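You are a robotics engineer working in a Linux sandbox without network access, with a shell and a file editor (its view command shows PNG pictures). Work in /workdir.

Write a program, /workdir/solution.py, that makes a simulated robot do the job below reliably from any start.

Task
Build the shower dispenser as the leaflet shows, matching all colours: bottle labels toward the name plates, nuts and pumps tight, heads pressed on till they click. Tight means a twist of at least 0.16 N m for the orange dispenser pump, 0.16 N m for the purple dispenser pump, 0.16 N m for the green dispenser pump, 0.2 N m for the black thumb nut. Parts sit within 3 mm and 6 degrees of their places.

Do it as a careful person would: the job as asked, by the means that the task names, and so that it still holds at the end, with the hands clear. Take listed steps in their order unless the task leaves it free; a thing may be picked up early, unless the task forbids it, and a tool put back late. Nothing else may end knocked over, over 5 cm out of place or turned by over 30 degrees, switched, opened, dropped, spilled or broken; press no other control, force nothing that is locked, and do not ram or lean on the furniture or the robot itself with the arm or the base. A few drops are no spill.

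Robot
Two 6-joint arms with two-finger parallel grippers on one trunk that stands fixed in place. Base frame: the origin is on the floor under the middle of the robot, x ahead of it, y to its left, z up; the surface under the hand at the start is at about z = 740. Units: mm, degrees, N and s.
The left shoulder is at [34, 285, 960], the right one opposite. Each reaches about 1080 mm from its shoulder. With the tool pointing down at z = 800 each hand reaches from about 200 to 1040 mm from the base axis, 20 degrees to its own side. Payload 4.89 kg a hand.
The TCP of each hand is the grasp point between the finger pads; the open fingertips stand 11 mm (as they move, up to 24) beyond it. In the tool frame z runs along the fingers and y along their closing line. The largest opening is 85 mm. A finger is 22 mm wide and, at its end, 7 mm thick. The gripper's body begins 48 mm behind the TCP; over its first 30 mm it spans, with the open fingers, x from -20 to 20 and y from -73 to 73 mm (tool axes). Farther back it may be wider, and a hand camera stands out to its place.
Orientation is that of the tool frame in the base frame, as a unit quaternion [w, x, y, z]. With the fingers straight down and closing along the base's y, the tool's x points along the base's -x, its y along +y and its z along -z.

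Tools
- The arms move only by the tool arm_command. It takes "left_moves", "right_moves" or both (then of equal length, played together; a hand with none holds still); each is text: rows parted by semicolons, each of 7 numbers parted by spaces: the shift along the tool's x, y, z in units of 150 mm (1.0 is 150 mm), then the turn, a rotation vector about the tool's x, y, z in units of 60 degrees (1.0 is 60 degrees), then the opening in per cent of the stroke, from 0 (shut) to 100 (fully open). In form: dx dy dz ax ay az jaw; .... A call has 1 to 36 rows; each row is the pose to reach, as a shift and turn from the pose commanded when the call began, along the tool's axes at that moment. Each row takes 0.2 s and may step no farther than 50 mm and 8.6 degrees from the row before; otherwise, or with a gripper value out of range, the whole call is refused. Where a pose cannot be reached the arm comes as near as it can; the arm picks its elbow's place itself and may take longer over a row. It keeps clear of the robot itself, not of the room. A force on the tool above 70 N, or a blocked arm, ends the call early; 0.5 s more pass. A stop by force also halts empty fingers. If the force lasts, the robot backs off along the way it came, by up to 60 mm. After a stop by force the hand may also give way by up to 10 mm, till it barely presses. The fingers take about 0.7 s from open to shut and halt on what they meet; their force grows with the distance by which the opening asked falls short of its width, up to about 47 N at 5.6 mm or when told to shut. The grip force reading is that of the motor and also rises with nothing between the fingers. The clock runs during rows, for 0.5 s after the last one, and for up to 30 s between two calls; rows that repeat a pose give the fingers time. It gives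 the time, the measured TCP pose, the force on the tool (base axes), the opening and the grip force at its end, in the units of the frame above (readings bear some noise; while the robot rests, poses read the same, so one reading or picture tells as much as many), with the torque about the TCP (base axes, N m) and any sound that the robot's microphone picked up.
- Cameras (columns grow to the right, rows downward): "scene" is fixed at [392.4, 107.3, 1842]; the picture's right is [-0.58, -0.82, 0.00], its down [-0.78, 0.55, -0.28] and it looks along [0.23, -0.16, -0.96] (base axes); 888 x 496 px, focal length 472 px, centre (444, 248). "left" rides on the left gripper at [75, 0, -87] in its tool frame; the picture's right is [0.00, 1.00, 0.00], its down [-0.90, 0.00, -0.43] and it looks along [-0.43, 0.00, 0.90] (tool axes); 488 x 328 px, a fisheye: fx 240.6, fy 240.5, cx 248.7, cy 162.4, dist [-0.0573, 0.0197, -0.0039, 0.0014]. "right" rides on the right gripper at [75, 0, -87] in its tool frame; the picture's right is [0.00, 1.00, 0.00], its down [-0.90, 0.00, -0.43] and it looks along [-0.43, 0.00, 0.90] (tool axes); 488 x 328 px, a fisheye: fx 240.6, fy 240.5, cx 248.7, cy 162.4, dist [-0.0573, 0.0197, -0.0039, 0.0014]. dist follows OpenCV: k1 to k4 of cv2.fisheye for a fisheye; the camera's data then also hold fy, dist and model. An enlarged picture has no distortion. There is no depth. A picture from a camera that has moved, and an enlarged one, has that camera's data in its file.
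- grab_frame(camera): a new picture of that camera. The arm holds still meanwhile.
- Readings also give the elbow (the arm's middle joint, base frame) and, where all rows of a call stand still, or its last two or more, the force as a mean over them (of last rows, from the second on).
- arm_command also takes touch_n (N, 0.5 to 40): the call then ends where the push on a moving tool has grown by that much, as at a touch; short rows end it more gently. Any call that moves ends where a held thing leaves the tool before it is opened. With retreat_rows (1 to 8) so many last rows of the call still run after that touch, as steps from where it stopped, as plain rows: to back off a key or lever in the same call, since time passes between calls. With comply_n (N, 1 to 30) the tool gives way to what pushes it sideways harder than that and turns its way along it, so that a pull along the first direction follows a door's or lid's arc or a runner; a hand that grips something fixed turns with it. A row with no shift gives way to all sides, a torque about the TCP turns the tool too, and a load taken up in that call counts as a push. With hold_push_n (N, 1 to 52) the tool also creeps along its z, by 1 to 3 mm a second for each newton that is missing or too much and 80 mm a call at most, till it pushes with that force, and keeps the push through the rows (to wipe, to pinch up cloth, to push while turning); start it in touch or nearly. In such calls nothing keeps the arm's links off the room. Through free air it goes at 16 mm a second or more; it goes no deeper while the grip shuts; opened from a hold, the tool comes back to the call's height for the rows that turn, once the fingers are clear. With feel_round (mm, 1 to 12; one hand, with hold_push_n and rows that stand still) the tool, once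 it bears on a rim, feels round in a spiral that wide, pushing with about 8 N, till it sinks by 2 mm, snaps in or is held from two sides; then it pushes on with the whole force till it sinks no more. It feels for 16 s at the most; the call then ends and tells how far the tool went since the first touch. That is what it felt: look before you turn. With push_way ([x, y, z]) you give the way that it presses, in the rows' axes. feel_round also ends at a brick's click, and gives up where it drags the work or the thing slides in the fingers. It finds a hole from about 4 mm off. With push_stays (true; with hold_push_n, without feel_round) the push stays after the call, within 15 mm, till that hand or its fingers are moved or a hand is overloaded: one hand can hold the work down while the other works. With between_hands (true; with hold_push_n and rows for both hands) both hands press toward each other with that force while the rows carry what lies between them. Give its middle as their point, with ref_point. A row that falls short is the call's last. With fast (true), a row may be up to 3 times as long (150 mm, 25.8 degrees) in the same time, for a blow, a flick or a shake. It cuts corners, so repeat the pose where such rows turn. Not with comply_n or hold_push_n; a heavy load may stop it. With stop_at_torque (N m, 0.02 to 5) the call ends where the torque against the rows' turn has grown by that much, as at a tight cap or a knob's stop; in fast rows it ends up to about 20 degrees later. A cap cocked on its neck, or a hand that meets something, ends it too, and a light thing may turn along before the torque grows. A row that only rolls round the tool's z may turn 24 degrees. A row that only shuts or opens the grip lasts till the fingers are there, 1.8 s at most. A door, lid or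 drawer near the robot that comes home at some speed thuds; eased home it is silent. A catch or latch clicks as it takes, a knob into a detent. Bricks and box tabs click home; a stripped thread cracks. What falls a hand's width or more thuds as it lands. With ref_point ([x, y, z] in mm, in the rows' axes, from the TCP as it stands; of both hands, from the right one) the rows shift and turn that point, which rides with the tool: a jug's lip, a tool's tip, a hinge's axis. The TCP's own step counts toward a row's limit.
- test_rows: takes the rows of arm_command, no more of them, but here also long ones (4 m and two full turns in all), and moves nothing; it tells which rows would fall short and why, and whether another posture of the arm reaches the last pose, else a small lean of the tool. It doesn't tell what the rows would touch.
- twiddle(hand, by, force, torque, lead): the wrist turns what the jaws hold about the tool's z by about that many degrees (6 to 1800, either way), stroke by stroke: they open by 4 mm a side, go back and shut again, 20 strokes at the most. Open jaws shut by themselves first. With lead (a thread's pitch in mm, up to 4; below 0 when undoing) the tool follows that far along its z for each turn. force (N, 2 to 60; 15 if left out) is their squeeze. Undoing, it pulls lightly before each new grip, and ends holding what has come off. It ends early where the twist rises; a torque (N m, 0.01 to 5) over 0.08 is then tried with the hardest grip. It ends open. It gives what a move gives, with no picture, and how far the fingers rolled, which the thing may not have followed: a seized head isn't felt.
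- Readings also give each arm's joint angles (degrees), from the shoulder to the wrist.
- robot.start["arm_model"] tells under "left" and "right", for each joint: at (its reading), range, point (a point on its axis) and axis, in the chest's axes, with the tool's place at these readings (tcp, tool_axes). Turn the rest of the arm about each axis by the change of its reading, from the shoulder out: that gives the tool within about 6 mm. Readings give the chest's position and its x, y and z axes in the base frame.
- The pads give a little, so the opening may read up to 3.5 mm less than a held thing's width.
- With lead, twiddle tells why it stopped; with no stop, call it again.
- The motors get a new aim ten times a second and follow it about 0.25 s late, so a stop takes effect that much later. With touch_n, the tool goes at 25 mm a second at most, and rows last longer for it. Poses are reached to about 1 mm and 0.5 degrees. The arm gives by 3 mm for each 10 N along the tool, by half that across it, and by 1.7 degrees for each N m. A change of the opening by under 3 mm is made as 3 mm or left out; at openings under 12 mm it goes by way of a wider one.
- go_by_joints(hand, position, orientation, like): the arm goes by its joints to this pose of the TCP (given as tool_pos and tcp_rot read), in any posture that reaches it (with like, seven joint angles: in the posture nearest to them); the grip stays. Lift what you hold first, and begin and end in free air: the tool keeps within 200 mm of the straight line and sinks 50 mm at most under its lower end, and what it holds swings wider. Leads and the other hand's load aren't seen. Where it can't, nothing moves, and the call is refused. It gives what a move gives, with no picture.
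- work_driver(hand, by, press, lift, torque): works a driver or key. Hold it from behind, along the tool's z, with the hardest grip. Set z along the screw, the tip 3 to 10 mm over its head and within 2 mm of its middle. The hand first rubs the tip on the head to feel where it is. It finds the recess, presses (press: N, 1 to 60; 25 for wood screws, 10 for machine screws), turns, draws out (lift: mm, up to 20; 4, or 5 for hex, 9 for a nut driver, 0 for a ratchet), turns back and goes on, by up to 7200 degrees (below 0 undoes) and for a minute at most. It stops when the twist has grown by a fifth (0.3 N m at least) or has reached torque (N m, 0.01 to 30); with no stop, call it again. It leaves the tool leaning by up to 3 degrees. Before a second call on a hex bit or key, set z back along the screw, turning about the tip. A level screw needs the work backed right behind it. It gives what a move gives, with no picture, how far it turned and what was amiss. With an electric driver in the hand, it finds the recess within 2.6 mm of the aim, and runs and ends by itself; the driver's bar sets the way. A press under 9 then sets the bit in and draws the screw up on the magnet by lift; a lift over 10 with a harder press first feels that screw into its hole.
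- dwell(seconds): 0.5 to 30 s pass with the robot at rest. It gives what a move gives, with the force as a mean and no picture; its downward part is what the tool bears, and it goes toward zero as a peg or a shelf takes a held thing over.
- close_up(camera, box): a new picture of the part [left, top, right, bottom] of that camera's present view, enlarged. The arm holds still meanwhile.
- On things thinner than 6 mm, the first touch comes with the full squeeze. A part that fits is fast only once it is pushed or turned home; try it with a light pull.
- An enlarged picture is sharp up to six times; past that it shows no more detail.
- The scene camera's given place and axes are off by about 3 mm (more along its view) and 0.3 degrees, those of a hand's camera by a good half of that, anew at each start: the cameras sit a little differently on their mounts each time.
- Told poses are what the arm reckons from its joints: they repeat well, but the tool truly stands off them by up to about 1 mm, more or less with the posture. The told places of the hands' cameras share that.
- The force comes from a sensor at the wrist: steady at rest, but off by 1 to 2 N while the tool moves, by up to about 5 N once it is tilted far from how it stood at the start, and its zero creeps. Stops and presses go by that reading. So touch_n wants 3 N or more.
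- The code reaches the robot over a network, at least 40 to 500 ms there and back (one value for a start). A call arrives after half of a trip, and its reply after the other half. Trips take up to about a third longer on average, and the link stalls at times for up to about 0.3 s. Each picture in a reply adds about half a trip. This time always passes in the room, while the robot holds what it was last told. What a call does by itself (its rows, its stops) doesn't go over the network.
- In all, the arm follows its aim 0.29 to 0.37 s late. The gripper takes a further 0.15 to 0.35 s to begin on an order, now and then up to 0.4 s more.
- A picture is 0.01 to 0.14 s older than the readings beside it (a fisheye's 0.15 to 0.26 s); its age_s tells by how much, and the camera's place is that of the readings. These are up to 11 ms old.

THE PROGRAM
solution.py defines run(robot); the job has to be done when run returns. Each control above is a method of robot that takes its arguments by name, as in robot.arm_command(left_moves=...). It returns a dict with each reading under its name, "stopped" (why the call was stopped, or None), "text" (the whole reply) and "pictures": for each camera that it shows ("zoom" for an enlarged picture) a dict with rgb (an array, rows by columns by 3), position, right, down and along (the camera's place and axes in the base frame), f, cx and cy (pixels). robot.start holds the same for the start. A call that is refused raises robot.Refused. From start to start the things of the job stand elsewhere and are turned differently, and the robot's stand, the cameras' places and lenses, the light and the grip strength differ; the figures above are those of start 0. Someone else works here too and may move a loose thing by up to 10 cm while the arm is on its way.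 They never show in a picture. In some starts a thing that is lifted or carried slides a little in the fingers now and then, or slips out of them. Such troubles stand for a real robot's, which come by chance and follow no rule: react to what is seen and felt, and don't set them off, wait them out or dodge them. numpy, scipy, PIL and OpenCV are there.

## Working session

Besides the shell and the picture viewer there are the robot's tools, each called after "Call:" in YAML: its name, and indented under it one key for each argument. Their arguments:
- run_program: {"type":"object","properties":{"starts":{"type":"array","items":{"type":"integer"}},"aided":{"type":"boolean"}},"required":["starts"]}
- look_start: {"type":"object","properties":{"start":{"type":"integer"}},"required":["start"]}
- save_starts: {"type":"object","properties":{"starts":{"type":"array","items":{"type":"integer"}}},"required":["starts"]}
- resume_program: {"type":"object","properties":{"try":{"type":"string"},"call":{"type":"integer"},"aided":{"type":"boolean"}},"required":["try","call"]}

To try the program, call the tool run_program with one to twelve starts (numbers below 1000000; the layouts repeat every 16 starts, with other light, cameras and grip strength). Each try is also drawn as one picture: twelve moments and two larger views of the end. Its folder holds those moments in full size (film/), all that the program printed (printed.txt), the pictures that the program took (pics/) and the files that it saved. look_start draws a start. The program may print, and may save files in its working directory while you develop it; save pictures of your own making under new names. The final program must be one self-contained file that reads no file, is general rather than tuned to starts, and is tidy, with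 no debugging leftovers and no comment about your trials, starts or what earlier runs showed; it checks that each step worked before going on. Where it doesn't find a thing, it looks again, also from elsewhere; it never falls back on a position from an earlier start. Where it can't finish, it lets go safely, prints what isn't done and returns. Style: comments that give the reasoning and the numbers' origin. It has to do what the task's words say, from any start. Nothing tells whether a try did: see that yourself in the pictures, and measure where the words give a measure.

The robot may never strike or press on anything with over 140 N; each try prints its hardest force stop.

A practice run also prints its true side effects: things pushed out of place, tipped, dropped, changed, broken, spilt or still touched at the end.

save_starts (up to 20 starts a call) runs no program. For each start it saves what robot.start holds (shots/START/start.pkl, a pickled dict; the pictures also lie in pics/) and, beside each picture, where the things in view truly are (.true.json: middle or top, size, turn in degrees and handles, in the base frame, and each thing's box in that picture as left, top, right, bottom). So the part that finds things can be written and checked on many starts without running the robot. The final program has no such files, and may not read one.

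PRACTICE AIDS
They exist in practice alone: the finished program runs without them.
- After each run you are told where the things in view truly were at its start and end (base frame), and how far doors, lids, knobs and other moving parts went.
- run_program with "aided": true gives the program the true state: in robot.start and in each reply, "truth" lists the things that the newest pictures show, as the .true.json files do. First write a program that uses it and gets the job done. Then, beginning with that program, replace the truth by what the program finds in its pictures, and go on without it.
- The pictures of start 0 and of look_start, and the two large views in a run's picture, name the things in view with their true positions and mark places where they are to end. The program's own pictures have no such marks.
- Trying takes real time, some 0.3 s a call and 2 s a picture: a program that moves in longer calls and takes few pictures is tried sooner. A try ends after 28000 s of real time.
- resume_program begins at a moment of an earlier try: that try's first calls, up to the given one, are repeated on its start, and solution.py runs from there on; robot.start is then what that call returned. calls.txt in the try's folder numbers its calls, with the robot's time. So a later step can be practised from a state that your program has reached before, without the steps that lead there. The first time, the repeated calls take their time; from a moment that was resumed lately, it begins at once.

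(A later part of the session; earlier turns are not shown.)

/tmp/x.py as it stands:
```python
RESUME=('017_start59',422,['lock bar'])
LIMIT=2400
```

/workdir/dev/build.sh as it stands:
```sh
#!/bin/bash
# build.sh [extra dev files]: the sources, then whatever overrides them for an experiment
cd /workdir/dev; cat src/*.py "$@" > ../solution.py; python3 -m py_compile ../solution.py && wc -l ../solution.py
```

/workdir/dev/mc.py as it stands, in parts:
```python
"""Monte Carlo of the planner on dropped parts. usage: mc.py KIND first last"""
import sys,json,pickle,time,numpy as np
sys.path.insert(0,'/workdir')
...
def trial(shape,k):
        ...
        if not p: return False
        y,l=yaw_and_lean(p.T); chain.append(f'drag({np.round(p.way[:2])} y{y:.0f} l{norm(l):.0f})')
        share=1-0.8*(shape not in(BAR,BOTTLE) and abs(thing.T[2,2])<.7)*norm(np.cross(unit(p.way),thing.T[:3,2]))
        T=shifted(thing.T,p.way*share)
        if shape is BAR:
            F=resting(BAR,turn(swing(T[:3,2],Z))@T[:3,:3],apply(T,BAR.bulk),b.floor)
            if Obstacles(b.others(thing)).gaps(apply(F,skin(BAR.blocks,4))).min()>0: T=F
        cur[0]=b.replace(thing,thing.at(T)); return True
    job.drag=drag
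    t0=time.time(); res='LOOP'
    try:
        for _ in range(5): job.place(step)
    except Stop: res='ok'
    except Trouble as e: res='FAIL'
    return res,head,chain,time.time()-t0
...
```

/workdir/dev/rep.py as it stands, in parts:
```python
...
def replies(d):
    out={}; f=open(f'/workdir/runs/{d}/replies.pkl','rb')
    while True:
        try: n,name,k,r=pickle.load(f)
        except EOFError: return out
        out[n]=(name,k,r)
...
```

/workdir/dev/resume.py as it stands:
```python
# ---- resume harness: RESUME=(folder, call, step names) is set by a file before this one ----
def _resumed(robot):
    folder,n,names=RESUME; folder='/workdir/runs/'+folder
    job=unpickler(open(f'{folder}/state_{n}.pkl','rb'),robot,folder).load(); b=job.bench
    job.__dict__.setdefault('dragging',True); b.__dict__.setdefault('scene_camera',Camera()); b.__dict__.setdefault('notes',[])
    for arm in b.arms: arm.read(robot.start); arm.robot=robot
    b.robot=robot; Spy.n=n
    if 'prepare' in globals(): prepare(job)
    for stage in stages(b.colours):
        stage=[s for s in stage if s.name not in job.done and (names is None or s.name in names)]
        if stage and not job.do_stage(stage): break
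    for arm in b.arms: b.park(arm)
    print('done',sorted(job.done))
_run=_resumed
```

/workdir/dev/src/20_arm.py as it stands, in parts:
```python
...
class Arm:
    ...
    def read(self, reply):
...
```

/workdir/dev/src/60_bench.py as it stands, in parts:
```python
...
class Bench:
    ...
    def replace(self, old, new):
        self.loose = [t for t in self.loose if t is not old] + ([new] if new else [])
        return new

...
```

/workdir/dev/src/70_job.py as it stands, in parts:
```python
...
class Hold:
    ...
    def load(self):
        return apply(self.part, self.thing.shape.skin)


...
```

```bash
cd /workdir/dev; cat ../runs/021_start59/dev.txt | cut -c1-200 | head -20
python3 - <<'EOF'
s=open('resume.py').read()
s=s.replace("    for arm in b.arms: arm.read","    b.notes=[(v.rgb.astype(np.uint8) if isinstance(v,View) else v,t) for v,t in b.notes]\n    for arm in b.arms: arm.read")
open('resume.py','w').write(s)
EOF
./build.sh spy.py hooks.py /tmp/x.py resume.py; cat src/30_view.py
```

```text
 422   1136 ===== lock bar
 426   1144 recognise no -bar at (649.4 31.2 784.0)
 426   1144 measure left None sup 0.47
 440   1177 recognise no -bar at (540.2 9.9 764.8)
 440   1177 measure left None sup 0.14
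 440   1177   changes
 442   1184 Traceback (most recent call last):
  File "solution.py", line 2462, in run
    try: _run(Spy(robot))
         ~~~~^^^^^^^^^^^^
  File "solution.py", line 2477, in _resumed
    if stage and not job.do_stage(stage): break
                     ~~~~~~~~~~~~^^^^^^^
  File "solution.py", line 2268, in do_stage
    self.fit_part(step)
    ~~~~~~~~~~~~~^^^^^^
  File "solution.py", line 2458, in fit_part
    return _fit_part(self,step)
  File "solution.py", line 2244, in fit_part
    elif self.place(step):
2481 ../solution.py
# ---------------------------------------------------------------------------------------------
# Pictures
# ---------------------------------------------------------------------------------------------

COLOURS = ("orange", "purple", "green")


def ramp(values, low, high):
    return np.clip((values - low) / (high - low), 0, 1)


def disc(size):
    size = 2 * int(max(size, 1) / 2) + 1
    return cv2.getStructuringElement(cv2.MORPH_ELLIPSE, (size, size))


def sample(image, uv):
    uv = uv.astype(np.float32)
    return cv2.remap(image, uv[..., 0], uv[..., 1], cv2.INTER_LINEAR, borderMode=cv2.BORDER_REPLICATE)


class Camera:
    """What is learnt about a camera: how it really sits, and how it renders the board's colour."""

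    def __init__(self):
        self.error = np.eye(4)
        self.tint = vec(-0.11, -0.03)  # log(R/G) and log(B/G) of the board in white light


class View:
    """A picture without distortion, with its camera's pose."""

    def __init__(self, picture, camera, hand=()):
        self.camera, self.hand = camera, hand
        self.rgb = picture["rgb"].astype(np.float32)
        self.smooth = cv2.GaussianBlur(self.rgb, (0, 0), 0.8)
        self.size = vec(*self.rgb.shape[1::-1])
        self.f, self.centre = picture["f"], vec(picture["cx"], picture["cy"])
        self.told = pose(picture["position"], np.array([picture[k] for k in ("right", "down", "along")]).T)
        logs = np.log(cv2.GaussianBlur(self.rgb, (0, 0), 1.3) + 8)
        self.chroma = logs[..., [0, 2]] - logs[..., [1]]
        self.light = logs.mean(2)
        self.paints, self.tones = {}, {}
        self.screen = self.depth = np.full(self.light.shape, np.inf, np.float32)

    def depths(self, things):
        """For each pixel, the distance of the nearest of these things."""
        cells = self.pixels(4)
        rays = self.ray(cells).reshape(-1, 3)
        depth = np.full(len(rays), 1e6)
        for thing in things:
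            uv = self.project(thing.points)
            if (uv.max(0) > 0).all() and (uv.min(0) < self.size).all():
                depth = np.minimum(depth, thing.entry(self.eye, rays))
        depth = cv2.erode(depth.reshape(cells.shape[:2]).astype(np.float32), disc(3))
        return cv2.resize(depth, self.light.shape[::-1], interpolation=cv2.INTER_NEAREST)

    def behind(self, things, ground=()):
        """This view with the hand and these things standing in it, where they may hide others."""
        view = copy.copy(self)
        view.screen = self.depths([*things, *self.hand])
        view.depth = np.minimum(view.screen, self.depths(ground))
        return view

    @property
    def T(self):
        return self.told @ self.camera.error

    @property
    def eye(self):
        return self.T[:3, 3]

    def project(self, points):
        local = apply(inverse(self.T), points)
        return self.centre + self.f * local[..., :2] / np.maximum(local[..., 2:], 5.0)

    def scale(self, points):
        """Pixels to the millimetre at these points."""
        return self.f / np.maximum(self.distance(points), 5.0)

    def distance(self, points):
        return (points - self.eye) @ self.T[:3, 2]

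    def pixels(self, cell=1):
        """The middles of the picture's pixels, or of square cells of them."""
        return np.stack(np.meshgrid(*(np.arange((cell - 1) / 2, n, cell) for n in self.size)), -1)

    def ray(self, uv):
        """Rays through pixels, each reaching 1 mm along the camera's axis."""
        return (uv - self.centre) / self.f @ self.T[:3, :2].T + self.T[:3, 2]

    def on_level(self, uv, z):
        ray = self.ray(uv)
        return self.eye + ray * (z - self.eye[2]) / np.minimum(ray[..., 2:], -0.01)

    def holds(self, uv, margin=3):
        return np.all((uv > margin) & (uv < self.size - 1 - margin), axis=-1)

    def shows(self, points):
        """Which points are in the picture, and not behind anything."""
        uv = self.project(points)
        seen = self.holds(uv)
        u, v = uv[seen].round().astype(int).T
        seen[seen] = self.distance(points[seen]) < self.depth[v, u] + 4
        return seen

    def hidden(self, point):
        """A mask of what stands nearer than a point."""
        return self.screen < self.distance(point) - 4

    def tone(self, blur):
        """The blurred logarithm of the picture: differences in it don't depend on the light."""
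        if blur not in self.tones:
            self.tones[blur] = cv2.GaussianBlur(np.log(self.rgb + 20), (0, 0), blur)
        return self.tones[blur]

    def draw(self, things, grow=0):
        """A mask of what the things cover."""
        mask = np.zeros(self.light.shape, np.uint8)
        for thing in things:
            for block in thing.shape.blocks:
                uv = np.clip(self.project(apply(thing.T, block.points)), -2e4, 2e4)
                cv2.fillConvexPoly(mask, cv2.convexHull((uv * 8).astype(np.int32)), 1, shift=3)
        return (cv2.dilate(mask, disc(2 * grow)) if grow else mask) > 0

    def paint(self, colour, scale):
        """How much each pixel looks like a part of this colour, from 0 to 1.

        Shadows and lamps move a colour along the warm axis only; across it lie green and purple.
        Against the board's tint, warm is 0.3 for the table, 0.55 for wood and 0.8 and more for
        orange; magenta is -0.04 for the board and 0.07 for the table and a nut.
        """
        if colour not in self.paints:
            red, blue = np.moveaxis(self.chroma - self.camera.tint.astype(np.float32), 2, 0)
            warm, magenta = red - blue, red + 0.65 * blue
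            lit = ramp(self.light, 2.7, 3.0)  # the colour of near black is noise
            if colour == "green":
                paint = ramp(-magenta, 0.12, 0.24) * ramp(-red, -0.1, 0.0) * lit
            elif colour == "purple":
                paint = ramp(magenta, 0.14, 0.28) * ramp(blue, 0.0, 0.12) * lit
            elif colour == "orange":
                paint = ramp(warm, 0.45, 0.72) * ramp(red, 0.12, 0.22) * lit
            else:
                # Darker than what lies around it, and neither board-green nor table-warm.
                span = 2 * int(20 * scale) + 1
                around = cv2.morphologyEx(self.light, cv2.MORPH_CLOSE, np.ones((span, span), np.uint8))
                dark = around - self.light
                grey = (ramp(magenta, -0.01, 0.03) * ramp(-magenta, -0.24, -0.16)
                        * ramp(0.1 * dark - warm, -0.26, -0.16))
                paint = np.maximum(grey * ramp(dark, 0.06, 0.2),
                                   ramp(dark, 0.75, 1.0) * ramp(-warm, -0.45, -0.3) * ramp(-abs(magenta), -0.25, -0.15))
            self.paints[colour] = paint.astype(np.float32)
        return self.paints[colour]

    def changes(self, earlier):
        """By what share each pixel differs from an earlier picture of the same fixed camera."""
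        rise = cv2.GaussianBlur(np.log((self.rgb + 20) / (earlier + np.float32(20))), (0, 0), 1)
        return np.abs(rise - np.median(rise, (0, 1))).max(2)  # the exposure varies


def blobs(mask, scale, gap=2):
    """A mask's solid patches, joined over gaps (mm): (middle, area in square mm, mask) for each."""
    mask = cv2.morphologyEx(mask.astype(np.uint8), cv2.MORPH_CLOSE, disc(gap * scale))
    mask = cv2.morphologyEx(mask, cv2.MORPH_OPEN, disc(5 * scale))
    count, labels, stats, middles = cv2.connectedComponentsWithStats(mask)
    return [(middles[i], stats[i, cv2.CC_STAT_AREA] / scale ** 2, labels == i) for i in range(1, count)]


def zoom_box(arm, points):
    """The part of a hand camera's fisheye picture that holds these points."""
    local = apply(inverse(arm.T @ CAMERA), points)
    lens = arm.lens
    K = np.array([[lens["f"], 0, lens["cx"]], [0, lens["fy"], lens["cy"]], [0, 0, 1]])
    uv = cv2.fisheye.distortPoints((local[:, :2] / np.maximum(local[:, 2:], 1))[None], K,
                                   np.asarray(lens["dist"], float))[0]
    size = vec(*lens["rgb"].shape[1::-1]) - 1
    middle = np.clip((uv.min(0) + uv.max(0)) / 2, 30, size - 30)
    half = np.maximum(np.ptp(uv, axis=0) / 2, 30)
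    return [int(n) for n in (*np.maximum(middle - half, 0), *np.minimum(middle + half, size))]


# ---------------------------------------------------------------------------------------------
# Fitting a shape to pictures
# ---------------------------------------------------------------------------------------------

# The ways in which a fit may move a thing: columns of (shift, turn) in the base frame.
FREE = np.eye(6)
ON_TABLE = FREE[:, [0, 1, 5]]
LEVEL = FREE[:, [0, 1, 2, 5]]


def edges(thing, view, count=40):
    """Points on a thing's visible edges: in space, in the picture, their normals there, and
    whether they are on the outline of its coloured part (the normal then points outward)."""
    shape, points, along, hulls = thing.shape, [], [], []
    for block in shape.outlined:
        corners = apply(thing.T, block.points)
        uv = view.project(corners).astype(np.float32)
        loop = cv2.convexHull(uv, returnPoints=False)[:, 0]
        hulls.append(uv[loop])
        loop = np.append(loop, loop[0])
        steps = np.diff(uv[loop], axis=0)
        way = np.append(0, np.cumsum(np.hypot(*steps.T)))
        at = (np.arange(count) + 0.5) * way[-1] / count
        i = np.searchsorted(way, at) - 1
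        share = ((at - way[i]) / (way[i + 1] - way[i]))[:, None]
        points.append(corners[loop[i]] * (1 - share) + corners[loop[i + 1]] * share)
        along.append(steps[i])
    marks = apply(thing.T, shape.marks)
    points = np.vstack(points + [marks.mean(1)])
    along = np.vstack(along + [view.project(marks[:, 1]) - view.project(marks[:, 0])])
    normals = along[:, ::-1] * (1, -1) / np.maximum(np.hypot(*along.T), 1e-9)[:, None]
    uv = view.project(points)
    outer = np.arange(len(uv)) < count * (min(1, len(hulls)) if shape is PUMP else len(hulls))
    for hull in hulls:
        side = np.roll(hull, -1, axis=0) - hull
        offset = (uv + normals)[:, None] - hull
        outer &= (offset[..., 0] * side[:, 1] - offset[..., 1] * side[:, 0]).max(1) > 0
    seen = view.shows(points) & (thing.entry(view.eye, points - view.eye) > 1)
    return points[seen], uv[seen], normals[seen], outer[seen]


def edge_profiles(thing, view, width, rough):
    """How strong an edge lies at each offset (mm) across each of the thing's edge points.

    rough goes by the colour mask alone, which draws a poor first guess in from farther away.
    """
    points, uv, normals, outer = edges(thing, view)
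    if rough:
        points, uv, normals, outer = points[outer], uv[outer], normals[outer], outer[outer]
    if len(points) < 4:
        return None
    scale = float(view.scale(points).mean())
    pitch = max(0.7, width * scale / 14)
    steps = pitch * np.arange(-int(width * scale / pitch) - 2, int(width * scale / pitch) + 3)
    lines = uv[:, None] + steps[:, None] * normals[:, None]
    if thing.colour:
        paint = view.paint(thing.colour, scale)
        gap = max(pitch, 2.0) * normals[:, None]
        falls = (sample(paint, lines - gap) - sample(paint, lines + gap))[:, 1:-1]
    if rough:
        strength = np.maximum(falls, 0)
    else:
        beside = normals[:, None, ::-1] * (1.5, -1.5)
        tones = sum(sample(view.smooth, lines + k * beside) for k in (-1, 0, 1)) / 3
        slope = np.linalg.norm(tones[:, 2:] - tones[:, :-2], axis=2) / (2 * min(pitch, 1.5))
        slope /= tones.mean((1, 2))[:, None] + 20
        strength = slope / (slope + 0.06)  # a change of 6 % a pixel counts half
        if thing.colour:
            strength[outer] *= 0.55 + 0.45 * falls[outer]
    return points, uv, normals, strength, steps[1:-1] / scale


def edge_equations(thing, view, width, rough):
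    """For each edge found: its point, the way that moves it across, its offset and its weight."""
    profiles = edge_profiles(thing, view, width, rough)
    if profiles is None:
        return np.zeros((0, 3)), np.zeros((0, 3)), np.zeros(0), np.zeros(0)
    points, uv, normals, strength, offsets = profiles
    peaks = (strength[:, 1:-1] >= strength[:, :-2]) & (strength[:, 1:-1] >= strength[:, 2:])
    merit = peaks * strength[:, 1:-1] * np.exp(-(offsets[1:-1] / width) ** 2)
    rows, best = np.arange(len(points)), merit.argmax(1) + 1
    before, peak, after = (strength[rows, best + k] for k in (-1, 0, 1))
    shift = np.clip(0.5 * (before - after) / np.minimum(before - 2 * peak + after, -1e-6), -0.5, 0.5)
    found = offsets[best] + shift * (offsets[1] - offsets[0])
    across = np.c_[normals, -(normals * (uv - view.centre)).sum(1) / view.f] @ view.T[:3, :3].T
    return points, across, found, ramp(peak * (merit.max(1) > 0), 0.12, 0.6)


def moved(T, twist, pivot):
    """T after a small twist (shift, turn in radians) about a pivot."""
    R = turn(np.degrees(twist[3:]))
    return pose(pivot + R @ (T[:3, 3] - pivot) + twist[:3], R @ T[:3, :3])


def robust_step(rows, found, weights, width, damping):
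    """Least squares in which edges far from the others' consensus lose their say."""
    step, say = np.zeros(rows.shape[1]), weights
    for _ in range(4):
        step = np.linalg.solve(rows.T @ (rows * say[:, None]) + np.diag(damping), rows.T @ (say * found))
        say = weights / (1 + ((found - rows @ step) / (0.25 * width)) ** 2)
    return step


def fit(thing, views, ways, widths, rough=False):
    """Moves a thing till its edges lie on those in the views."""
    for width in widths:
        parts = [edge_equations(thing, view, width, rough) for view in views]
        points, across, found, weights = (np.concatenate(column) for column in zip(*parts))
        rows = np.c_[across, np.cross(points - thing.middle, across)] @ ways
        damping = 0.05 * (ways ** 2).T @ vec(1, 1, 1, 200, 200, 200)
        twist = ways @ robust_step(rows, found, weights, width, damping)
        thing = thing.at(moved(thing.T, twist, thing.middle))
    return thing


def support(thing, views):
    """The mean edge strength within half a millimetre of the thing's edges, from 0 to 1."""
    values = []
    for view in views:
        profiles = edge_profiles(thing, view, 1.0, False)
        if profiles is not None:
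            strength, offsets = profiles[3:]
            values.append(strength[:, np.abs(offsets) <= 0.5].max(1))
    return float(np.concatenate(values).mean()) if values else 0.0


def overlap(thing, views, patches):
    """Intersection over union of the thing's outline with its colour patch in each view."""
    both = either = 0
    for view, patch in zip(views, patches):
        drawn = view.draw([thing]) & ~view.hidden(thing.middle)
        both += np.count_nonzero(drawn & patch)
        either += np.count_nonzero(drawn | patch)
    return both / max(either, 1)


def lattice(reach, step):
    """Shifts within a reach along x, y and z."""
    spans = [step * np.arange(-int(r / step), int(r / step) + 1) for r in reach]
    return np.stack(np.meshgrid(*spans), -1).reshape(-1, 3)


def slide(thing, views, reach, step):
    return best_shift(thing, views, lattice(reach, step), step)


def best_shift(thing, views, shifts, step):
    """The one of these shifts, a step apart, that puts a thing's edges on the strongest edges
    of the views. Gives the shifted thing and that strength."""
    total, count = np.zeros(len(shifts)), 0
    for view in views:
        points, _, normals, _ = edges(thing, view)
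        if len(points) == 0:
            continue
        blur = max(0.8, 0.4 * step * float(view.scale(thing.middle)))
        uv, tone = view.project(points[None] + shifts[:, None]), view.tone(round(blur))
        slope = np.linalg.norm(sample(tone, uv + blur * normals) - sample(tone, uv - blur * normals), axis=2)
        total += (slope / (slope + 0.15) * view.holds(uv)).sum(1)
        count += len(points)
    return thing.at(shifted(thing.T, shifts[total.argmax()])), total.max() / max(count, 1)


def calibrate(things, views, camera, widths):
    """Fits level things and, with them, the error of the camera that took all the views.

    Seen with the hand turned and leant several ways, a misplaced camera makes a thing seem to
    move; the one error that keeps it still is the camera's.
    """
    for width in widths:
        rows, found, weights = [], [], []
        for (k, thing), view in itertools.product(enumerate(things), views):
            points, across, offsets, weight = edge_equations(thing, view, width, False)
            row = np.zeros((len(points), 7 + 3 * len(things)))
            R = view.T[:3, :3]
            row[:, :6] = -np.c_[across @ R, np.cross(points - view.eye, across) @ R]
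            row[:, 6] = across[:, 2]  # all stand on the same board
            row[:, 7 + 3 * k:10 + 3 * k] = np.c_[across, np.cross(points - thing.middle, across)] @ ON_TABLE
            rows.append(row), found.append(offsets), weights.append(weight)
        damping = vec(0.3, 0.3, 0.3, 3e4, 3e4, 3e4, 0.05, *[0.05, 0.05, 100] * len(things))
        step = robust_step(np.vstack(rows), np.concatenate(found), np.concatenate(weights), width, damping)
        camera.error = camera.error @ pose(step[:3], turn(np.degrees(step[3:6])))
        things = [thing.at(moved(thing.T, ON_TABLE @ step[7 + 3 * k:10 + 3 * k] + FREE[2] * step[6], thing.middle))
                  for k, thing in enumerate(things)]
    return things
```

Call:
resume_program:
  try: "017_start59"
  call: 422
  aided: true

```text
start 59: the program ran to its end; ended at 2404 s after 395 calls; force stops 0; side effects: none; picture: runs/022_start59/film.png
truly, at the start (base frame, mm): orange dispenser bottle middle [685.0, 213.0, 809.0], turned 106.0 degrees; purple dispenser bottle middle [693.0, 297.0, 809.0], turned -165.0 degrees; green dispenser bottle middle [548.0, 346.0, 809.0], turned 139.0 degrees; dispenser spacer tube middle [635.0, 320.0, 796.0], turned -90.0 degrees; dispenser spacer tube middle [635.0, 240.0, 796.0], turned -90.0 degrees; dispenser lock bar middle [540.0, 10.0, 765.0], turned -90.0 degrees; orange dispenser pump middle [745.0, -270.0, 809.0], turned -90.0 degrees; orange pump head middle [558.0, -326.0, 758.0], turned -159.0 degrees; purple dispenser pump middle [745.0, -336.0, 809.0], turned -90.0 degrees; purple pump head middle [488.0, -209.0, 758.0], turned 83.0 degrees; green dispenser pump middle [745.0, -204.0, 809.0], turned -90.0 degrees; green pump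 head middle [717.0, -422.0, 749.0], turned 146.0 degrees; black thumb nut middle [586.0, 269.0, 756.0], turned 33.0 degrees; black thumb nut middle [618.0, -354.0, 756.0], turned -93.0 degrees; dispenser bracket middle [680.0, 10.0, 809.0], turned -90.0 degrees; dispenser parts board middle [635.0, 10.0, 782.0], turned -90.0 degrees
truly, at the end (base frame, mm): orange dispenser bottle middle [681.0, 69.0, 814.0], turned -90.0 degrees; purple dispenser bottle middle [681.0, 11.0, 814.0], turned -90.0 degrees; green dispenser bottle middle [680.0, -47.0, 814.0], turned -90.0 degrees; dispenser spacer tube middle [680.0, 115.0, 801.0], turned -157.0 degrees; dispenser spacer tube middle [681.0, -94.0, 801.0], turned 100.0 degrees; dispenser lock bar middle [599.0, 7.0, 753.0], turned -90.0 degrees; orange dispenser pump middle [745.0, -270.0, 809.0], turned -90.0 degrees; orange pump head middle [558.0, -326.0, 758.0], turned -159.0 degrees; purple dispenser pump middle [745.0, -336.0, 809.0], turned -90.0 degrees; purple pump head middle [488.0, -209.0, 758.0], turned 83.0 degrees; green dispenser pump middle [745.0, -204.0, 809.0], turned -90.0 degrees; green pump head middle [717.0, -422.0, 749.0], turned 146.0 degrees; black thumb nut middle [586.0, 269.0, 756.0], turned 33.0 degrees; black thumb nut middle [618.0, -354.0, 756.0], turned -93.0 degrees; dispenser bracket middle [680.0, 10.0, 809.0], turned -90.0 degrees; dispenser parts board middle [635.0, 10.0, 782.0], turned -90.0 degrees
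Traceback (most recent call last):
  File "solution.py", line 441, in call
    self.read(getattr(self.robot, control)(**arguments))
              ~~~~~~~~~~~~~~~~~~~~~~~~~~~~^^^^^^^^^^^^^
  File "solution.py", line 2325, in f
    if Spy.clock>LIMIT and not hasattr(Spy,'over'): Spy.over=1; raise TimeoutError
                                                                ^^^^^^^^^^^^^^^^^^
TimeoutError

clock 2403.6 calls 817
```

```bash
cd /workdir/dev; cut -c1-210 ../runs/022_start59/dev.txt | head -150
```

```text
 422   1136 ===== lock bar
 426   1144 recognise no -bar at (649.4 31.2 784.0)
 426   1144 measure left None sup 0.47
 440   1177 recognise no -bar at (540.2 9.9 764.8)
 440   1177 measure left None sup 0.13
 440   1177   changes
 442   1184   examine (-97.7 4.6 9.7) 127.74973903938162
 446   1193 recognise no -bar at (537.5 14.5 758.5) cpu 8.8
 446   1193   examine (-14.8 10.0 13.2) 127.74973903938162
 450   1209 recognise -bar (618.2 17.1 757.3) yaw 179.4 tilt 12.8 | err (-0.8 1.1 0.3) dyaw 0.4 ttilt 168 sup 0.77 cpu 9.2
 450   1209 survey loose 9 missing [] cpu 22.0
 450   1209   truth dispenser lock bar -91.0 168 rel (-16.2 6.2 8.2)
 454   1226 measure left -bar (618.2 17.2 756.5) yaw 179.3 tilt 12.3 | err (-0.8 1.2 -0.5) dyaw 0.3 ttilt 168 sup 0.82
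 454   1226 plan none
 454   1226 plan none
 454   1226 move_aside 0 False
 454   1226 plan none
 454   1226 move_aside 2 False
 454   1226 plan_drag right at (622.4 -13.4 787.8) way (-28.3 -28.3 0.0) yaw 0 lean (-14.1 -14.1 0.0) cpu 7.3
 459   1249    . arm_ r [622.0, -13.1, 786.8] F [0.0, -0.8, 2.0] w 0.0 
 461   1254 drag True cpu 7.4
 461   1254 ===== lock bar
 465   1262 recognise no -bar at (589.9 -11.1 756.5)
 465   1262 measure right None sup 0.18
 478   1290 recognise no -bar at (540.2 9.9 764.8)
 478   1290 measure left None sup 0.13
 478   1290   changes
 480   1298   examine (1.6 57.5 14.0) 127.74973903938162
 484   1307 recognise -bar (641.1 40.2 775.0) yaw 1.7 tilt 75.0 | err (23.1 24.2 18.0) dyaw 1.7 ttilt 168 sup 0.58 cpu 10.0
 484   1307 survey loose 9 missing [] cpu 13.5
 484   1307   truth dispenser lock bar -90.0 168 rel (-17.2 6.2 8.2)
 488   1324 measure left -bar (641.5 45.4 776.2) yaw -9.2 tilt 74.9 | err (23.5 29.4 19.2) dyaw -9.2 ttilt 168 sup 0.57
 488   1324 plan none
 488   1324 plan none
 488   1324 move_aside 0 False
 488   1324 plan none
 488   1324 move_aside 2 False
 488   1324 plan_drag left at (633.7 79.5 811.7) way (-69.3 -40.0 0.0) yaw -90 lean (-35.4 -35.4 0.0) cpu 6.5
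 496   1356 drag True cpu 6.6
 496   1356 ===== lock bar
 501   1371 recognise no -bar at (572.2 5.4 776.2)
 501   1371 measure right None sup 0.29
 514   1399 recognise no -bar at (540.2 9.9 764.8)
 514   1399 measure left None sup 0.14
 514   1399   changes
 516   1407   examine (1.7 57.8 14.0) 127.74973903938162
 520   1416 recognise no -bar at (637.0 67.6 762.8) cpu 9.8
 520   1416   examine (-35.3 75.7 10.0) 127.74973903938162
 524   1435 recognise no -bar at (600.0 85.5 758.7) cpu 9.3
 524   1435   examine (-97.9 4.3 9.7) 127.74973903938162
 528   1452 recognise no -bar at (537.3 14.2 758.5) cpu 8.8
 528   1452   examine (-17.1 9.1 12.5) 127.74973903938162
 532   1469 recognise -bar (617.4 17.1 756.8) yaw -0.1 tilt 11.5 | err (-0.6 1.1 -0.2) dyaw -0.1 ttilt 168 sup 0.77 cpu 9.2
 532   1469 survey loose 9 missing [] cpu 41.5
 532   1469   truth dispenser lock bar -90.0 168 rel (-17.2 6.2 8.2)
 536   1486 measure left -bar (617.6 17.1 757.5) yaw -0.1 tilt 12.1 | err (-0.4 1.1 0.5) dyaw -0.1 ttilt 168 sup 0.72
 536   1486 plan none
 536   1486 plan none
 536   1486 move_aside 0 False
 536   1486 plan none
 536   1486 move_aside 2 False
 536   1486 plan_drag left at (622.2 44.5 788.8) way (-28.3 -28.3 0.0) yaw 0 lean (-14.1 -14.1 0.0) cpu 6.5
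 543   1514 drag True cpu 6.6
 543   1514 ===== lock bar
 548   1527 recognise no -bar at (589.3 -11.2 757.5)
 548   1527 measure right None sup 0.20
 561   1555 recognise no -bar at (540.2 9.9 764.8)
 561   1555 measure left None sup 0.14
 561   1555   changes
 563   1562   examine (1.9 52.6 14.1) 127.74973903938162
 567   1572 recognise -bar (617.4 17.0 757.7) yaw 179.9 tilt 15.0 | err (-0.6 1.0 0.7) dyaw -0.1 ttilt 168 sup 0.75 cpu 9.5
 567   1572 survey loose 9 missing [] cpu 12.6
 567   1572   truth dispenser lock bar -90.0 168 rel (-17.2 6.2 8.2)
 571   1589 measure left -bar (617.1 16.9 758.4) yaw 179.8 tilt 12.5 | err (-0.9 0.9 1.4) dyaw -0.2 ttilt 168 sup 0.76
 571   1589 plan none
 571   1589 plan none
 571   1589 move_aside 0 False
 571   1589 plan none
 571   1589 move_aside 2 False
 571   1589 plan_drag right at (621.6 -10.5 789.7) way (-28.3 -28.3 0.0) yaw -0 lean (14.1 -14.1 0.0) cpu 6.6
 578   1617 drag True cpu 6.7
 578   1617 ===== lock bar
 582   1626 recognise no -bar at (588.8 -11.3 758.4)
 582   1626 measure right None sup 0.20
 595   1653 recognise no -bar at (540.2 9.9 764.8)
 595   1653 measure left None sup 0.14
 595   1653   changes
 597   1661   examine (1.4 53.7 14.7) 127.74973903938162
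 601   1671 recognise -bar (617.5 17.3 757.7) yaw 179.9 tilt 15.0 | err (-0.5 1.3 0.7) dyaw -0.1 ttilt 168 sup 0.76 cpu 8.9
 601   1671 survey loose 9 missing [] cpu 12.3
 601   1671   truth dispenser lock bar -90.0 168 rel (-17.2 6.2 8.2)
 605   1687 measure left -bar (617.3 16.8 757.7) yaw 179.8 tilt 12.4 | err (-0.7 0.8 0.7) dyaw -0.2 ttilt 168 sup 0.80
 605   1687 plan none
 605   1687 plan none
 605   1687 move_aside 0 False
 605   1687 plan none
 605   1687 move_aside 2 False
 605   1687 plan_drag right at (619.2 -12.2 788.3) way (-28.3 -28.3 0.0) yaw 180 lean (-0.0 -20.0 0.0) cpu 6.3
 611   1714    . arm_ r [619.1, -12.0, 787.2] F [-0.5, 0.2, 1.8] w 0.0 
 613   1719 drag True cpu 6.4
 613   1719 ===== lock bar
 618   1736 recognise no -bar at (589.0 -11.5 757.7)
 618   1736 measure right None sup 0.17
 631   1765 recognise no -bar at (540.2 9.9 764.8)
 631   1765 measure left None sup 0.15
 631   1765   changes
 633   1774   examine (1.8 58.4 13.9) 127.74973903938162
 637   1783 recognise no -bar at (637.0 68.2 762.7) cpu 11.5
 637   1783   examine (-35.5 75.2 10.0) 127.74973903938162
 641   1803 recognise -bar (617.6 75.0 757.7) yaw 179.8 tilt 15.0 | err (-0.4 59.0 0.7) dyaw -0.2 ttilt 168 sup 0.54 cpu 10.3
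 641   1803 survey loose 9 missing [] cpu 26.2
 641   1803   truth dispenser lock bar -90.0 168 rel (-17.2 6.2 8.2)
 645   1821 measure left -bar (617.5 74.8 757.6) yaw 179.8 tilt 12.0 | err (-0.5 58.8 0.6) dyaw -0.2 ttilt 168 sup 0.55
 645   1821 plan none
 645   1821 plan none
 645   1821 move_aside 0 False
 645   1821 plan none
 645   1821 move_aside 2 False
 645   1821 plan_drag left at (622.0 47.3 788.9) way (-30.0 -52.0 0.0) yaw -0 lean (14.1 -14.1 0.0) cpu 7.7
 653   1852 drag True cpu 7.9
 653   1852 ===== lock bar
 657   1860 recognise no -bar at (587.5 22.8 757.6)
 657   1860 measure left None sup 0.25
 671   1892 recognise no -bar at (540.2 9.9 764.8)
 671   1892 measure left None sup 0.17
 671   1892   changes
 673   1900   examine (-28.9 7.4 11.8) 127.74973903938162
 677   1911 recognise -bar (598.5 7.7 752.6) yaw -0.1 tilt 0.0 | err (-0.5 1.7 -0.4) dyaw -0.1 ttilt 180 sup 0.79 cpu 10.6
 677   1911 survey loose 9 missing [] cpu 14.9
 677   1911   truth dispenser lock bar -90.0 180 rel (-36.2 -3.8 4.2)
 682   1935 measure right -bar (599.3 6.5 752.8) yaw 0.0 tilt 0.0 | err (0.3 0.5 -0.2) dyaw 0.0 ttilt 180 sup 0.81
 682   1935 plan none
 682   1935 plan none
 682   1935 move_aside 0 False
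 682   1935 plan none cpu 2.0
 682   1935 move_aside 2 False cpu 2.0
 682   1935 plan_drag left at (599.3 35.5 780.9) way (-14.1 14.1 0.0) yaw -0 lean (0.0 0.0 0.0) cpu 3.0
 687   1957    . arm_ l [599.2, 35.9, 780.1] F [-0.8, -0.6, 0.0] w 0.0 
 690   1963 drag True cpu 3.2
 690   1963 ===== lock bar
 694   1971 recognise no -bar at (585.2 20.6 752.8)
 694   1971 measure left None sup 0.21
 708   2004 recognise no -bar at (540.2 9.9 764.8)
 708   2004 measure left None sup 0.16
 708   2004   changes
 710   2012   examine (-29.0 7.3 11.7) 127.74973903938162
 714   2022 recognise -bar (598.5 7.6 752.6) yaw -0.0 tilt 0.0 | err (-0.5 1.6 -0.4) dyaw -0.0 ttilt 180 sup 0.78 cpu 10.8
 714   2022 survey loose 9 missing [] cpu 15.3
 714   2022   truth dispenser lock bar -90.0 180 rel (-36.2 -3.8 4.2)
 719   2047 measure right -bar (599.4 6.3 752.8) yaw 0.0 tilt 0.0 | err (0.4 0.3 -0.2) dyaw 0.0 ttilt 180 sup 0.80
```

```bash
cd /workdir/dev; cut -c1-210 ../runs/022_start59/dev.txt | sed -n 150,230p | grep -v "plan none\|move_aside\|changes\|examine"; cat replay.py; python3 - <<'EOF'
import pickle
f=open('/workdir/runs/022_start59/replies.pkl','rb')
while True:
    try: n,name,k,r=pickle.load(f)
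    except EOFError: break
    if 458<=n<=461 or 541<=n<=543 or 651<=n<=653 or 687<=n<=690:
        if name=='arm_command':
            h='left' if 'left_moves' in k else 'right'
            print(n,{a:b for a,b in k.items() if 'moves' not in a},k[h+'_moves'].count(';')+1,r[h+'_tool_pos'],r[h+'_ft_force'],r['stopped'],[l for l in r['text'].split('\n') if not l.startswith(('left','right','chest','clock'))])
EOF
```

```text
 719   2047 measure right -bar (599.4 6.3 752.8) yaw 0.0 tilt 0.0 | err (0.4 0.3 -0.2) dyaw 0.0 ttilt 180 sup 0.80
 719   2047 plan_drag right at (599.4 35.3 780.9) way (-14.1 14.1 0.0) yaw -0 lean (0.0 0.0 0.0) cpu 3.3
 724   2070    . arm_ r [599.5, 35.0, 780.9] F [0.1, 0.6, 1.1] w 0.0 
 726   2074 drag True cpu 3.4
 726   2074 ===== lock bar
 731   2088 recognise no -bar at (585.2 20.5 752.8)
 731   2088 measure left None sup 0.24
 745   2121 recognise no -bar at (540.2 9.9 764.8)
 745   2121 measure left None sup 0.20
 751   2140 recognise no -bar at (666.9 -83.8 815.0) cpu 12.8
 756   2168 recognise -bar (598.5 8.1 752.6) yaw -0.0 tilt 0.0 | err (-0.5 1.1 -0.4) dyaw -0.0 ttilt 180 sup 0.79 cpu 10.5
 756   2168 survey loose 9 missing [] cpu 28.0
 756   2168   truth dispenser lock bar -90.0 180 rel (-36.2 -2.8 4.2)
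 761   2193 measure right -bar (599.1 6.6 752.8) yaw 0.0 tilt 0.0 | err (0.1 -0.4 -0.2) dyaw 0.0 ttilt 180 sup 0.80
 761   2193 plan_drag left at (598.5 36.1 782.1) way (-14.1 14.1 0.0) yaw -135 lean (-14.1 -14.1 0.0) cpu 4.1
 769   2224 drag True cpu 4.3
 769   2224 ===== lock bar
 773   2232 recognise no -bar at (584.9 20.7 752.8)
 773   2232 measure left None sup 0.24
 787   2266 recognise no -bar at (540.2 9.9 764.8)
 787   2266 measure left None sup 0.18
 793   2283 recognise no -bar at (664.1 116.2 802.6) cpu 11.4
 798   2311 recognise no -bar at (668.6 -83.7 826.7) cpu 12.2
 803   2339 recognise -bar (598.3 7.9 752.6) yaw 180.0 tilt 0.0 | err (-0.7 0.9 -0.4) dyaw -0.0 ttilt 180 sup 0.78 cpu 9.9
 803   2339 survey loose 9 missing [] cpu 38.9
 803   2339   truth dispenser lock bar -90.0 180 rel (-36.2 -2.8 4.2)
 808   2363 measure right -bar (599.1 6.4 752.8) yaw -180.0 tilt 0.0 | err (0.1 -0.6 -0.2) dyaw 0.0 ttilt 180 sup 0.80
 808   2363 plan_drag right at (603.4 -20.4 784.0) way (-14.1 14.1 0.0) yaw -135 lean (-0.0 -20.0 0.0) cpu 4.5
 813   2388    . arm_ r [603.6, -20.5, 783.0] F [-0.9, 0.4, 2.2] w 0.0 
 815   2393 drag True cpu 4.6
 815   2393 ===== lock bar
 817   2404 Traceback (most recent call last):
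  File "solution.py", line 2462, in run
    try: _run(Spy(robot))
         ~~~~^^^^^^^^^^^^
  File "solution.py", line 2478, in _resumed
    if stage and not job.do_stage(stage): break
                     ~~~~~~~~~~~~^^^^^^^
  File "solution.py", line 2268, in do_stage
    self.fit_part(step)
    ~~~~~~~~~~~~~^^^^^^
  File "solution.py", line 2458, in fit_part
    return _fit_part(self,step)
  File "solution.py", line 2244, in fit_part
    elif self.place(step):
         ~~~~~~~~~~^^^^^^
  File "solution.py", line 2104, in place
    thing = bench.locate(step.shape, step.colour, nominal[:3, 3])
  File "solution.py", line 1823, in locate
    thing = thing and self.measure(self.nearest_arm(thing.middle), thing)
                      ~~~~~~~~~~~~^^^^^^^^^^^^^^^^^^^^^^^^^^^^^^^^^^^^^^^
  File "solution.py", line 2349, in f
    try: r=old(*a,**k)
           ~~~^^^^^^^^
  File "solution.py", line 1674, in measure
    views = self.study(arm, thing.points, thing)
  File "solution.py", line 1592, in study
    self.travel(arm, self.viewpoint(arm, points, screens, [v.eye for v in views], facing))
    ~~~~~~~~~~~^^^^^^^^^^^^^^^^^^^^^^^^^^^^^^^^^^^^^^^^^^^^^^^^^^^^^^^^^^^^^^^^^^^^^^^^^^^
"""replay.py RUN [upto]: runs ../solution.py on the recorded replies, in /tmp/replay/RUN"""
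import sys,os,glob,cv2
sys.path.insert(0,'/workdir/dev'); from rep import replies
d=sys.argv[1]; upto=int(sys.argv[2]) if len(sys.argv)>2 else 10**6
R=replies(d); files=sorted((x for x in os.listdir(f'/workdir/runs/{d}/pics') if x.endswith('png') and not x.startswith('000_')),key=lambda x:int(x.split('_')[0]))
os.makedirs(f'/tmp/replay/{d}',exist_ok=True); os.chdir(f'/tmp/replay/{d}')
if not os.path.exists('pics'): os.symlink(f'/workdir/runs/{d}/pics','pics')
class Fake:
    class Refused(Exception): pass
    start=R[0][2]; n=0; k=0
    def __getattr__(s,name):
        def f(**k):
            s.n+=1
            if s.n>min(upto,len(R)-1): sys.exit()
            nm,kk,r=R[s.n]
            if nm!=name: print('diverged at',s.n); sys.exit()
            if isinstance(r,str): raise s.Refused(r)
            for p in r.get('pictures',{}).values(): p['rgb']=cv2.imread('pics/'+files[s.k])[...,::-1].copy(); s.k+=1
            return r
        return f
import solution; solution.run(Fake())
458 {'touch_n': 5.0} 4 [622.7, -13.4, 793.4] [-0.3, -1.3, 1.3] None []
459 {'touch_n': 5.0} 9 [622.0, -13.1, 786.8] [0.0, -0.8, 2.0] stopped in row 8 (right hand): the force on the tool changed by as much as was asked; the commanded pose now lies on the row's line, as far along as the tool got ["stopped in row 8 (right hand): the force on the tool changed by as much as was asked; the commanded pose now lies on the row's line, as far along as the tool got"]
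460 {'hold_push_n': 8, 'push_way': [0.24163663870718893, 0.2445924691276603, 0.9390347484946051]} 9 [593.5, -41.4, 780.6] [-0.6, -1.0, 6.7] None []
461 {} 7 [581.5, -29.4, 833.4] [-0.6, -1.3, 1.6] None []
541 {'touch_n': 5.0} 9 [622.8, 44.5, 786.4] [-1.0, -1.4, 2.9] None []
542 {'hold_push_n': 8, 'push_way': [0.24588702358439643, 0.23850265669290704, 0.9394977670985872]} 9 [594.3, 17.0, 780.5] [0.1, 2.7, 6.5] None []
543 {} 7 [581.8, 28.8, 832.2] [-0.6, -1.3, -1.5] None []
651 {'hold_push_n': 8, 'push_way': [0.24410180568185233, -0.24213324273280512, 0.9390345048114879]} 12 [592.9, -3.7, 777.3] [-0.8, 4.7, 8.7] None []
652 {} 7 [580.1, -16.6, 828.0] [-1.3, -1.2, -0.8] None []
653 {} 3 [580.3, -15.8, 832.7] [-1.4, -1.3, -1.1] None []
687 {'touch_n': 5.0} 8 [599.2, 35.9, 780.1] [-0.8, -0.6, 0.0] stopped in row 6 (left hand): the force on the tool changed by as much as was asked; the commanded pose now lies on the row's line, as far along as the tool got ["stopped in row 6 (left hand): the force on the tool changed by as much as was asked; the commanded pose now lies on the row's line, as far along as the tool got"]
688 {'hold_push_n': 8, 'push_way': [0.002017961658728485, -0.005993886116163796, 0.9999800003799932]} 6 [587.2, 48.0, 780.2] [2.1, -5.2, 8.9] None []
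689 {} 7 [585.4, 49.9, 833.4] [-0.1, -1.5, -0.6] None []
690 {} 3 [586.4, 48.1, 838.5] [-0.9, -1.2, -1.2] None []
```

```bash
cd /workdir/dev; ./build.sh; sed -i 's/^    job.drag=drag/    job.drag=drag if not os.environ.get("NODRAG") else lambda t:False/; s/^import sys,json/import os,sys,json/' mc.py
(NODRAG=1 OMP_NUM_THREADS=1 timeout 560 python3 mc.py BAR,SPACER,NUT 0 60 > /tmp/mc1.txt 2>&1 &  NODRAG=1 OMP_NUM_THREADS=1 timeout 560 python3 mc.py PUMP,HEAD,BOTTLE 0 60 > /tmp/mc2.txt 2>&1; wait); cat /tmp/mc1.txt /tmp/mc2.txt
```

```text
2296 ../solution.py
BAR FAIL   1 rel [-24.  -2.   8.] tilt 12 axis 99: 0s
BAR FAIL   4 rel [-31.  12.   4.] tilt 0 axis 85: 2s
BAR FAIL  10 rel [-67.   4.  15.] tilt 16 axis 92: 0s
BAR FAIL  11 rel [ 0. -8. 28.] tilt 33 axis 86: 0s
BAR FAIL  12 rel [-16.  -2.   7.] tilt 8 axis 90: 0s
BAR FAIL  13 rel [-3. -8. 18.] tilt 40 axis 96: 0s
BAR FAIL  15 rel [  0. -14.  28.] tilt 37 axis 87: 0s
BAR FAIL  16 rel [-11.  15.  15.] tilt 32 axis 84: 0s
BAR FAIL  17 rel [-69. -19.  15.] tilt 36 axis 90: 0s
BAR FAIL  18 rel [ 4. -0. 18.] tilt 40 axis 90: 0s
BAR FAIL  20 rel [-2.  5. 19.] tilt 24 axis 84: 0s
BAR FAIL  21 rel [-31.  25.  14.] tilt 8 axis 78: 0s
BAR FAIL  23 rel [-46.  12.  10.] tilt 16 axis 94: 0s
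BAR FAIL  24 rel [-47.  -3.  10.] tilt 16 axis 87: 0s
BAR FAIL  26 rel [-34.  23.   4.] tilt 0 axis 84: 2s
BAR FAIL  27 rel [-23.  -5.   4.] tilt 0 axis 87: 2s
BAR FAIL  28 rel [-53.  35.  11.] tilt 20 axis 93: 0s
BAR FAIL  29 rel [-20.  -3.   8.] tilt 8 axis 87: 0s
BAR FAIL  31 rel [-63. -15.  15.] tilt 36 axis 94: 0s
BAR FAIL  34 rel [  3. -11.  47.] tilt 44 axis 88: 0s
BAR FAIL  35 rel [-6. 11.  8.] tilt 12 axis 90: 0s
BAR FAIL  36 rel [-35.  -4.   4.] tilt 0 axis 92: 2s
BAR FAIL  37 rel [-17.  10.  15.] tilt 32 axis 98: 0s
BAR FAIL  38 rel [-38.   2.  14.] tilt 8 axis 103: 0s
BAR FAIL  39 rel [-10. -13.  14.] tilt 32 axis 95: 0s
BAR FAIL  41 rel [-34. -20.   8.] tilt 8 axis 79: 0s
BAR FAIL  42 rel [-14.  14.  22.] tilt 36 axis 73: 0s
BAR FAIL  44 rel [-44.  17.  11.] tilt 20 axis 99: 0s
BAR FAIL  45 rel [-12.  13.   9.] tilt 12 axis 94: 0s
BAR FAIL  49 rel [ -3. -23.  15.] tilt 36 axis 92: 0s
BAR FAIL  52 rel [-10.  -1.  18.] tilt 40 axis 100: 0s
BAR FAIL  53 rel [-34.   1.   4.] tilt 0 axis 87: 2s
BAR FAIL  54 rel [  4. -12.  18.] tilt 40 axis 91: 0s
BAR FAIL  55 rel [-10.  12.  16.] tilt 40 axis 97: 0s
BAR FAIL  57 rel [ 1. 20. 22.] tilt 40 axis 93: 0s
BAR FAIL  58 rel [ -2. -21.  18.] tilt 40 axis 87: 0s
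BAR {'ok rough': 10, 'FAIL ': 36, 'ok ': 14}
SPACER FAIL   2 rel [-8. 37.  7.] tilt 90 axis -98: 3s
SPACER FAIL  24 rel [-64.  62.   7.] tilt 90 axis -96: 3s
SPACER {'ok ': 45, 'FAIL ': 2, 'ok side': 8, 'ok rough': 5}
NUT FAIL  50 rel [  85. -220.    8.] tilt 0 axis 0: 9s
NUT FAIL  57 rel [  80. -132.    6.] tilt 180 axis 56: 4s
NUT {'ok side up': 28, 'ok ': 15, 'ok up': 9, 'ok rough side up': 1, 'ok rough': 1, 'ok rough up': 1, 'ok side side up': 3, 'FAIL ': 2}
PUMP FAIL  19 rel [ 109. -257.   16.] tilt 90 axis 147: 3s
PUMP FAIL  38 rel [ 131. -226.   17.] tilt 78 axis 14: 2s
PUMP FAIL  42 rel [ 110. -219.   17.] tilt 78 axis -133: 2s
PUMP FAIL  50 rel [  92. -158.   16.] tilt 90 axis -127: 2s
PUMP FAIL  52 rel [ 121. -253.   16.] tilt 90 axis 42: 2s
PUMP FAIL  59 rel [  89. -321.   16.] tilt 90 axis -24: 5s
PUMP {'ok side': 25, 'ok rough': 17, 'ok ': 11, 'FAIL ': 6, 'ok side side': 1}
HEAD FAIL   5 rel [ 149. -222.    9.] tilt 180 axis 141: 2s
HEAD FAIL  17 rel [ 103. -313.   10.] tilt 90 axis 6: 6s
HEAD FAIL  27 rel [ 115. -260.    9.] tilt 180 axis -76: 2s
HEAD FAIL  43 rel [ 108. -260.    9.] tilt 180 axis 81: 6s
HEAD FAIL  50 rel [  99. -278.   10.] tilt 0 axis 0: 8s
HEAD FAIL  53 rel [  91. -283.    9.] tilt 180 axis 29: 12s
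HEAD {'ok side up': 22, 'ok up': 11, 'ok rough up': 10, 'ok rough side up': 2, 'FAIL ': 6, 'ok ': 8, 'ok side side up': 1}
BOTTLE {'ok side up': 7, 'ok up': 48, 'ok rough up': 2, 'ok ': 3}
```

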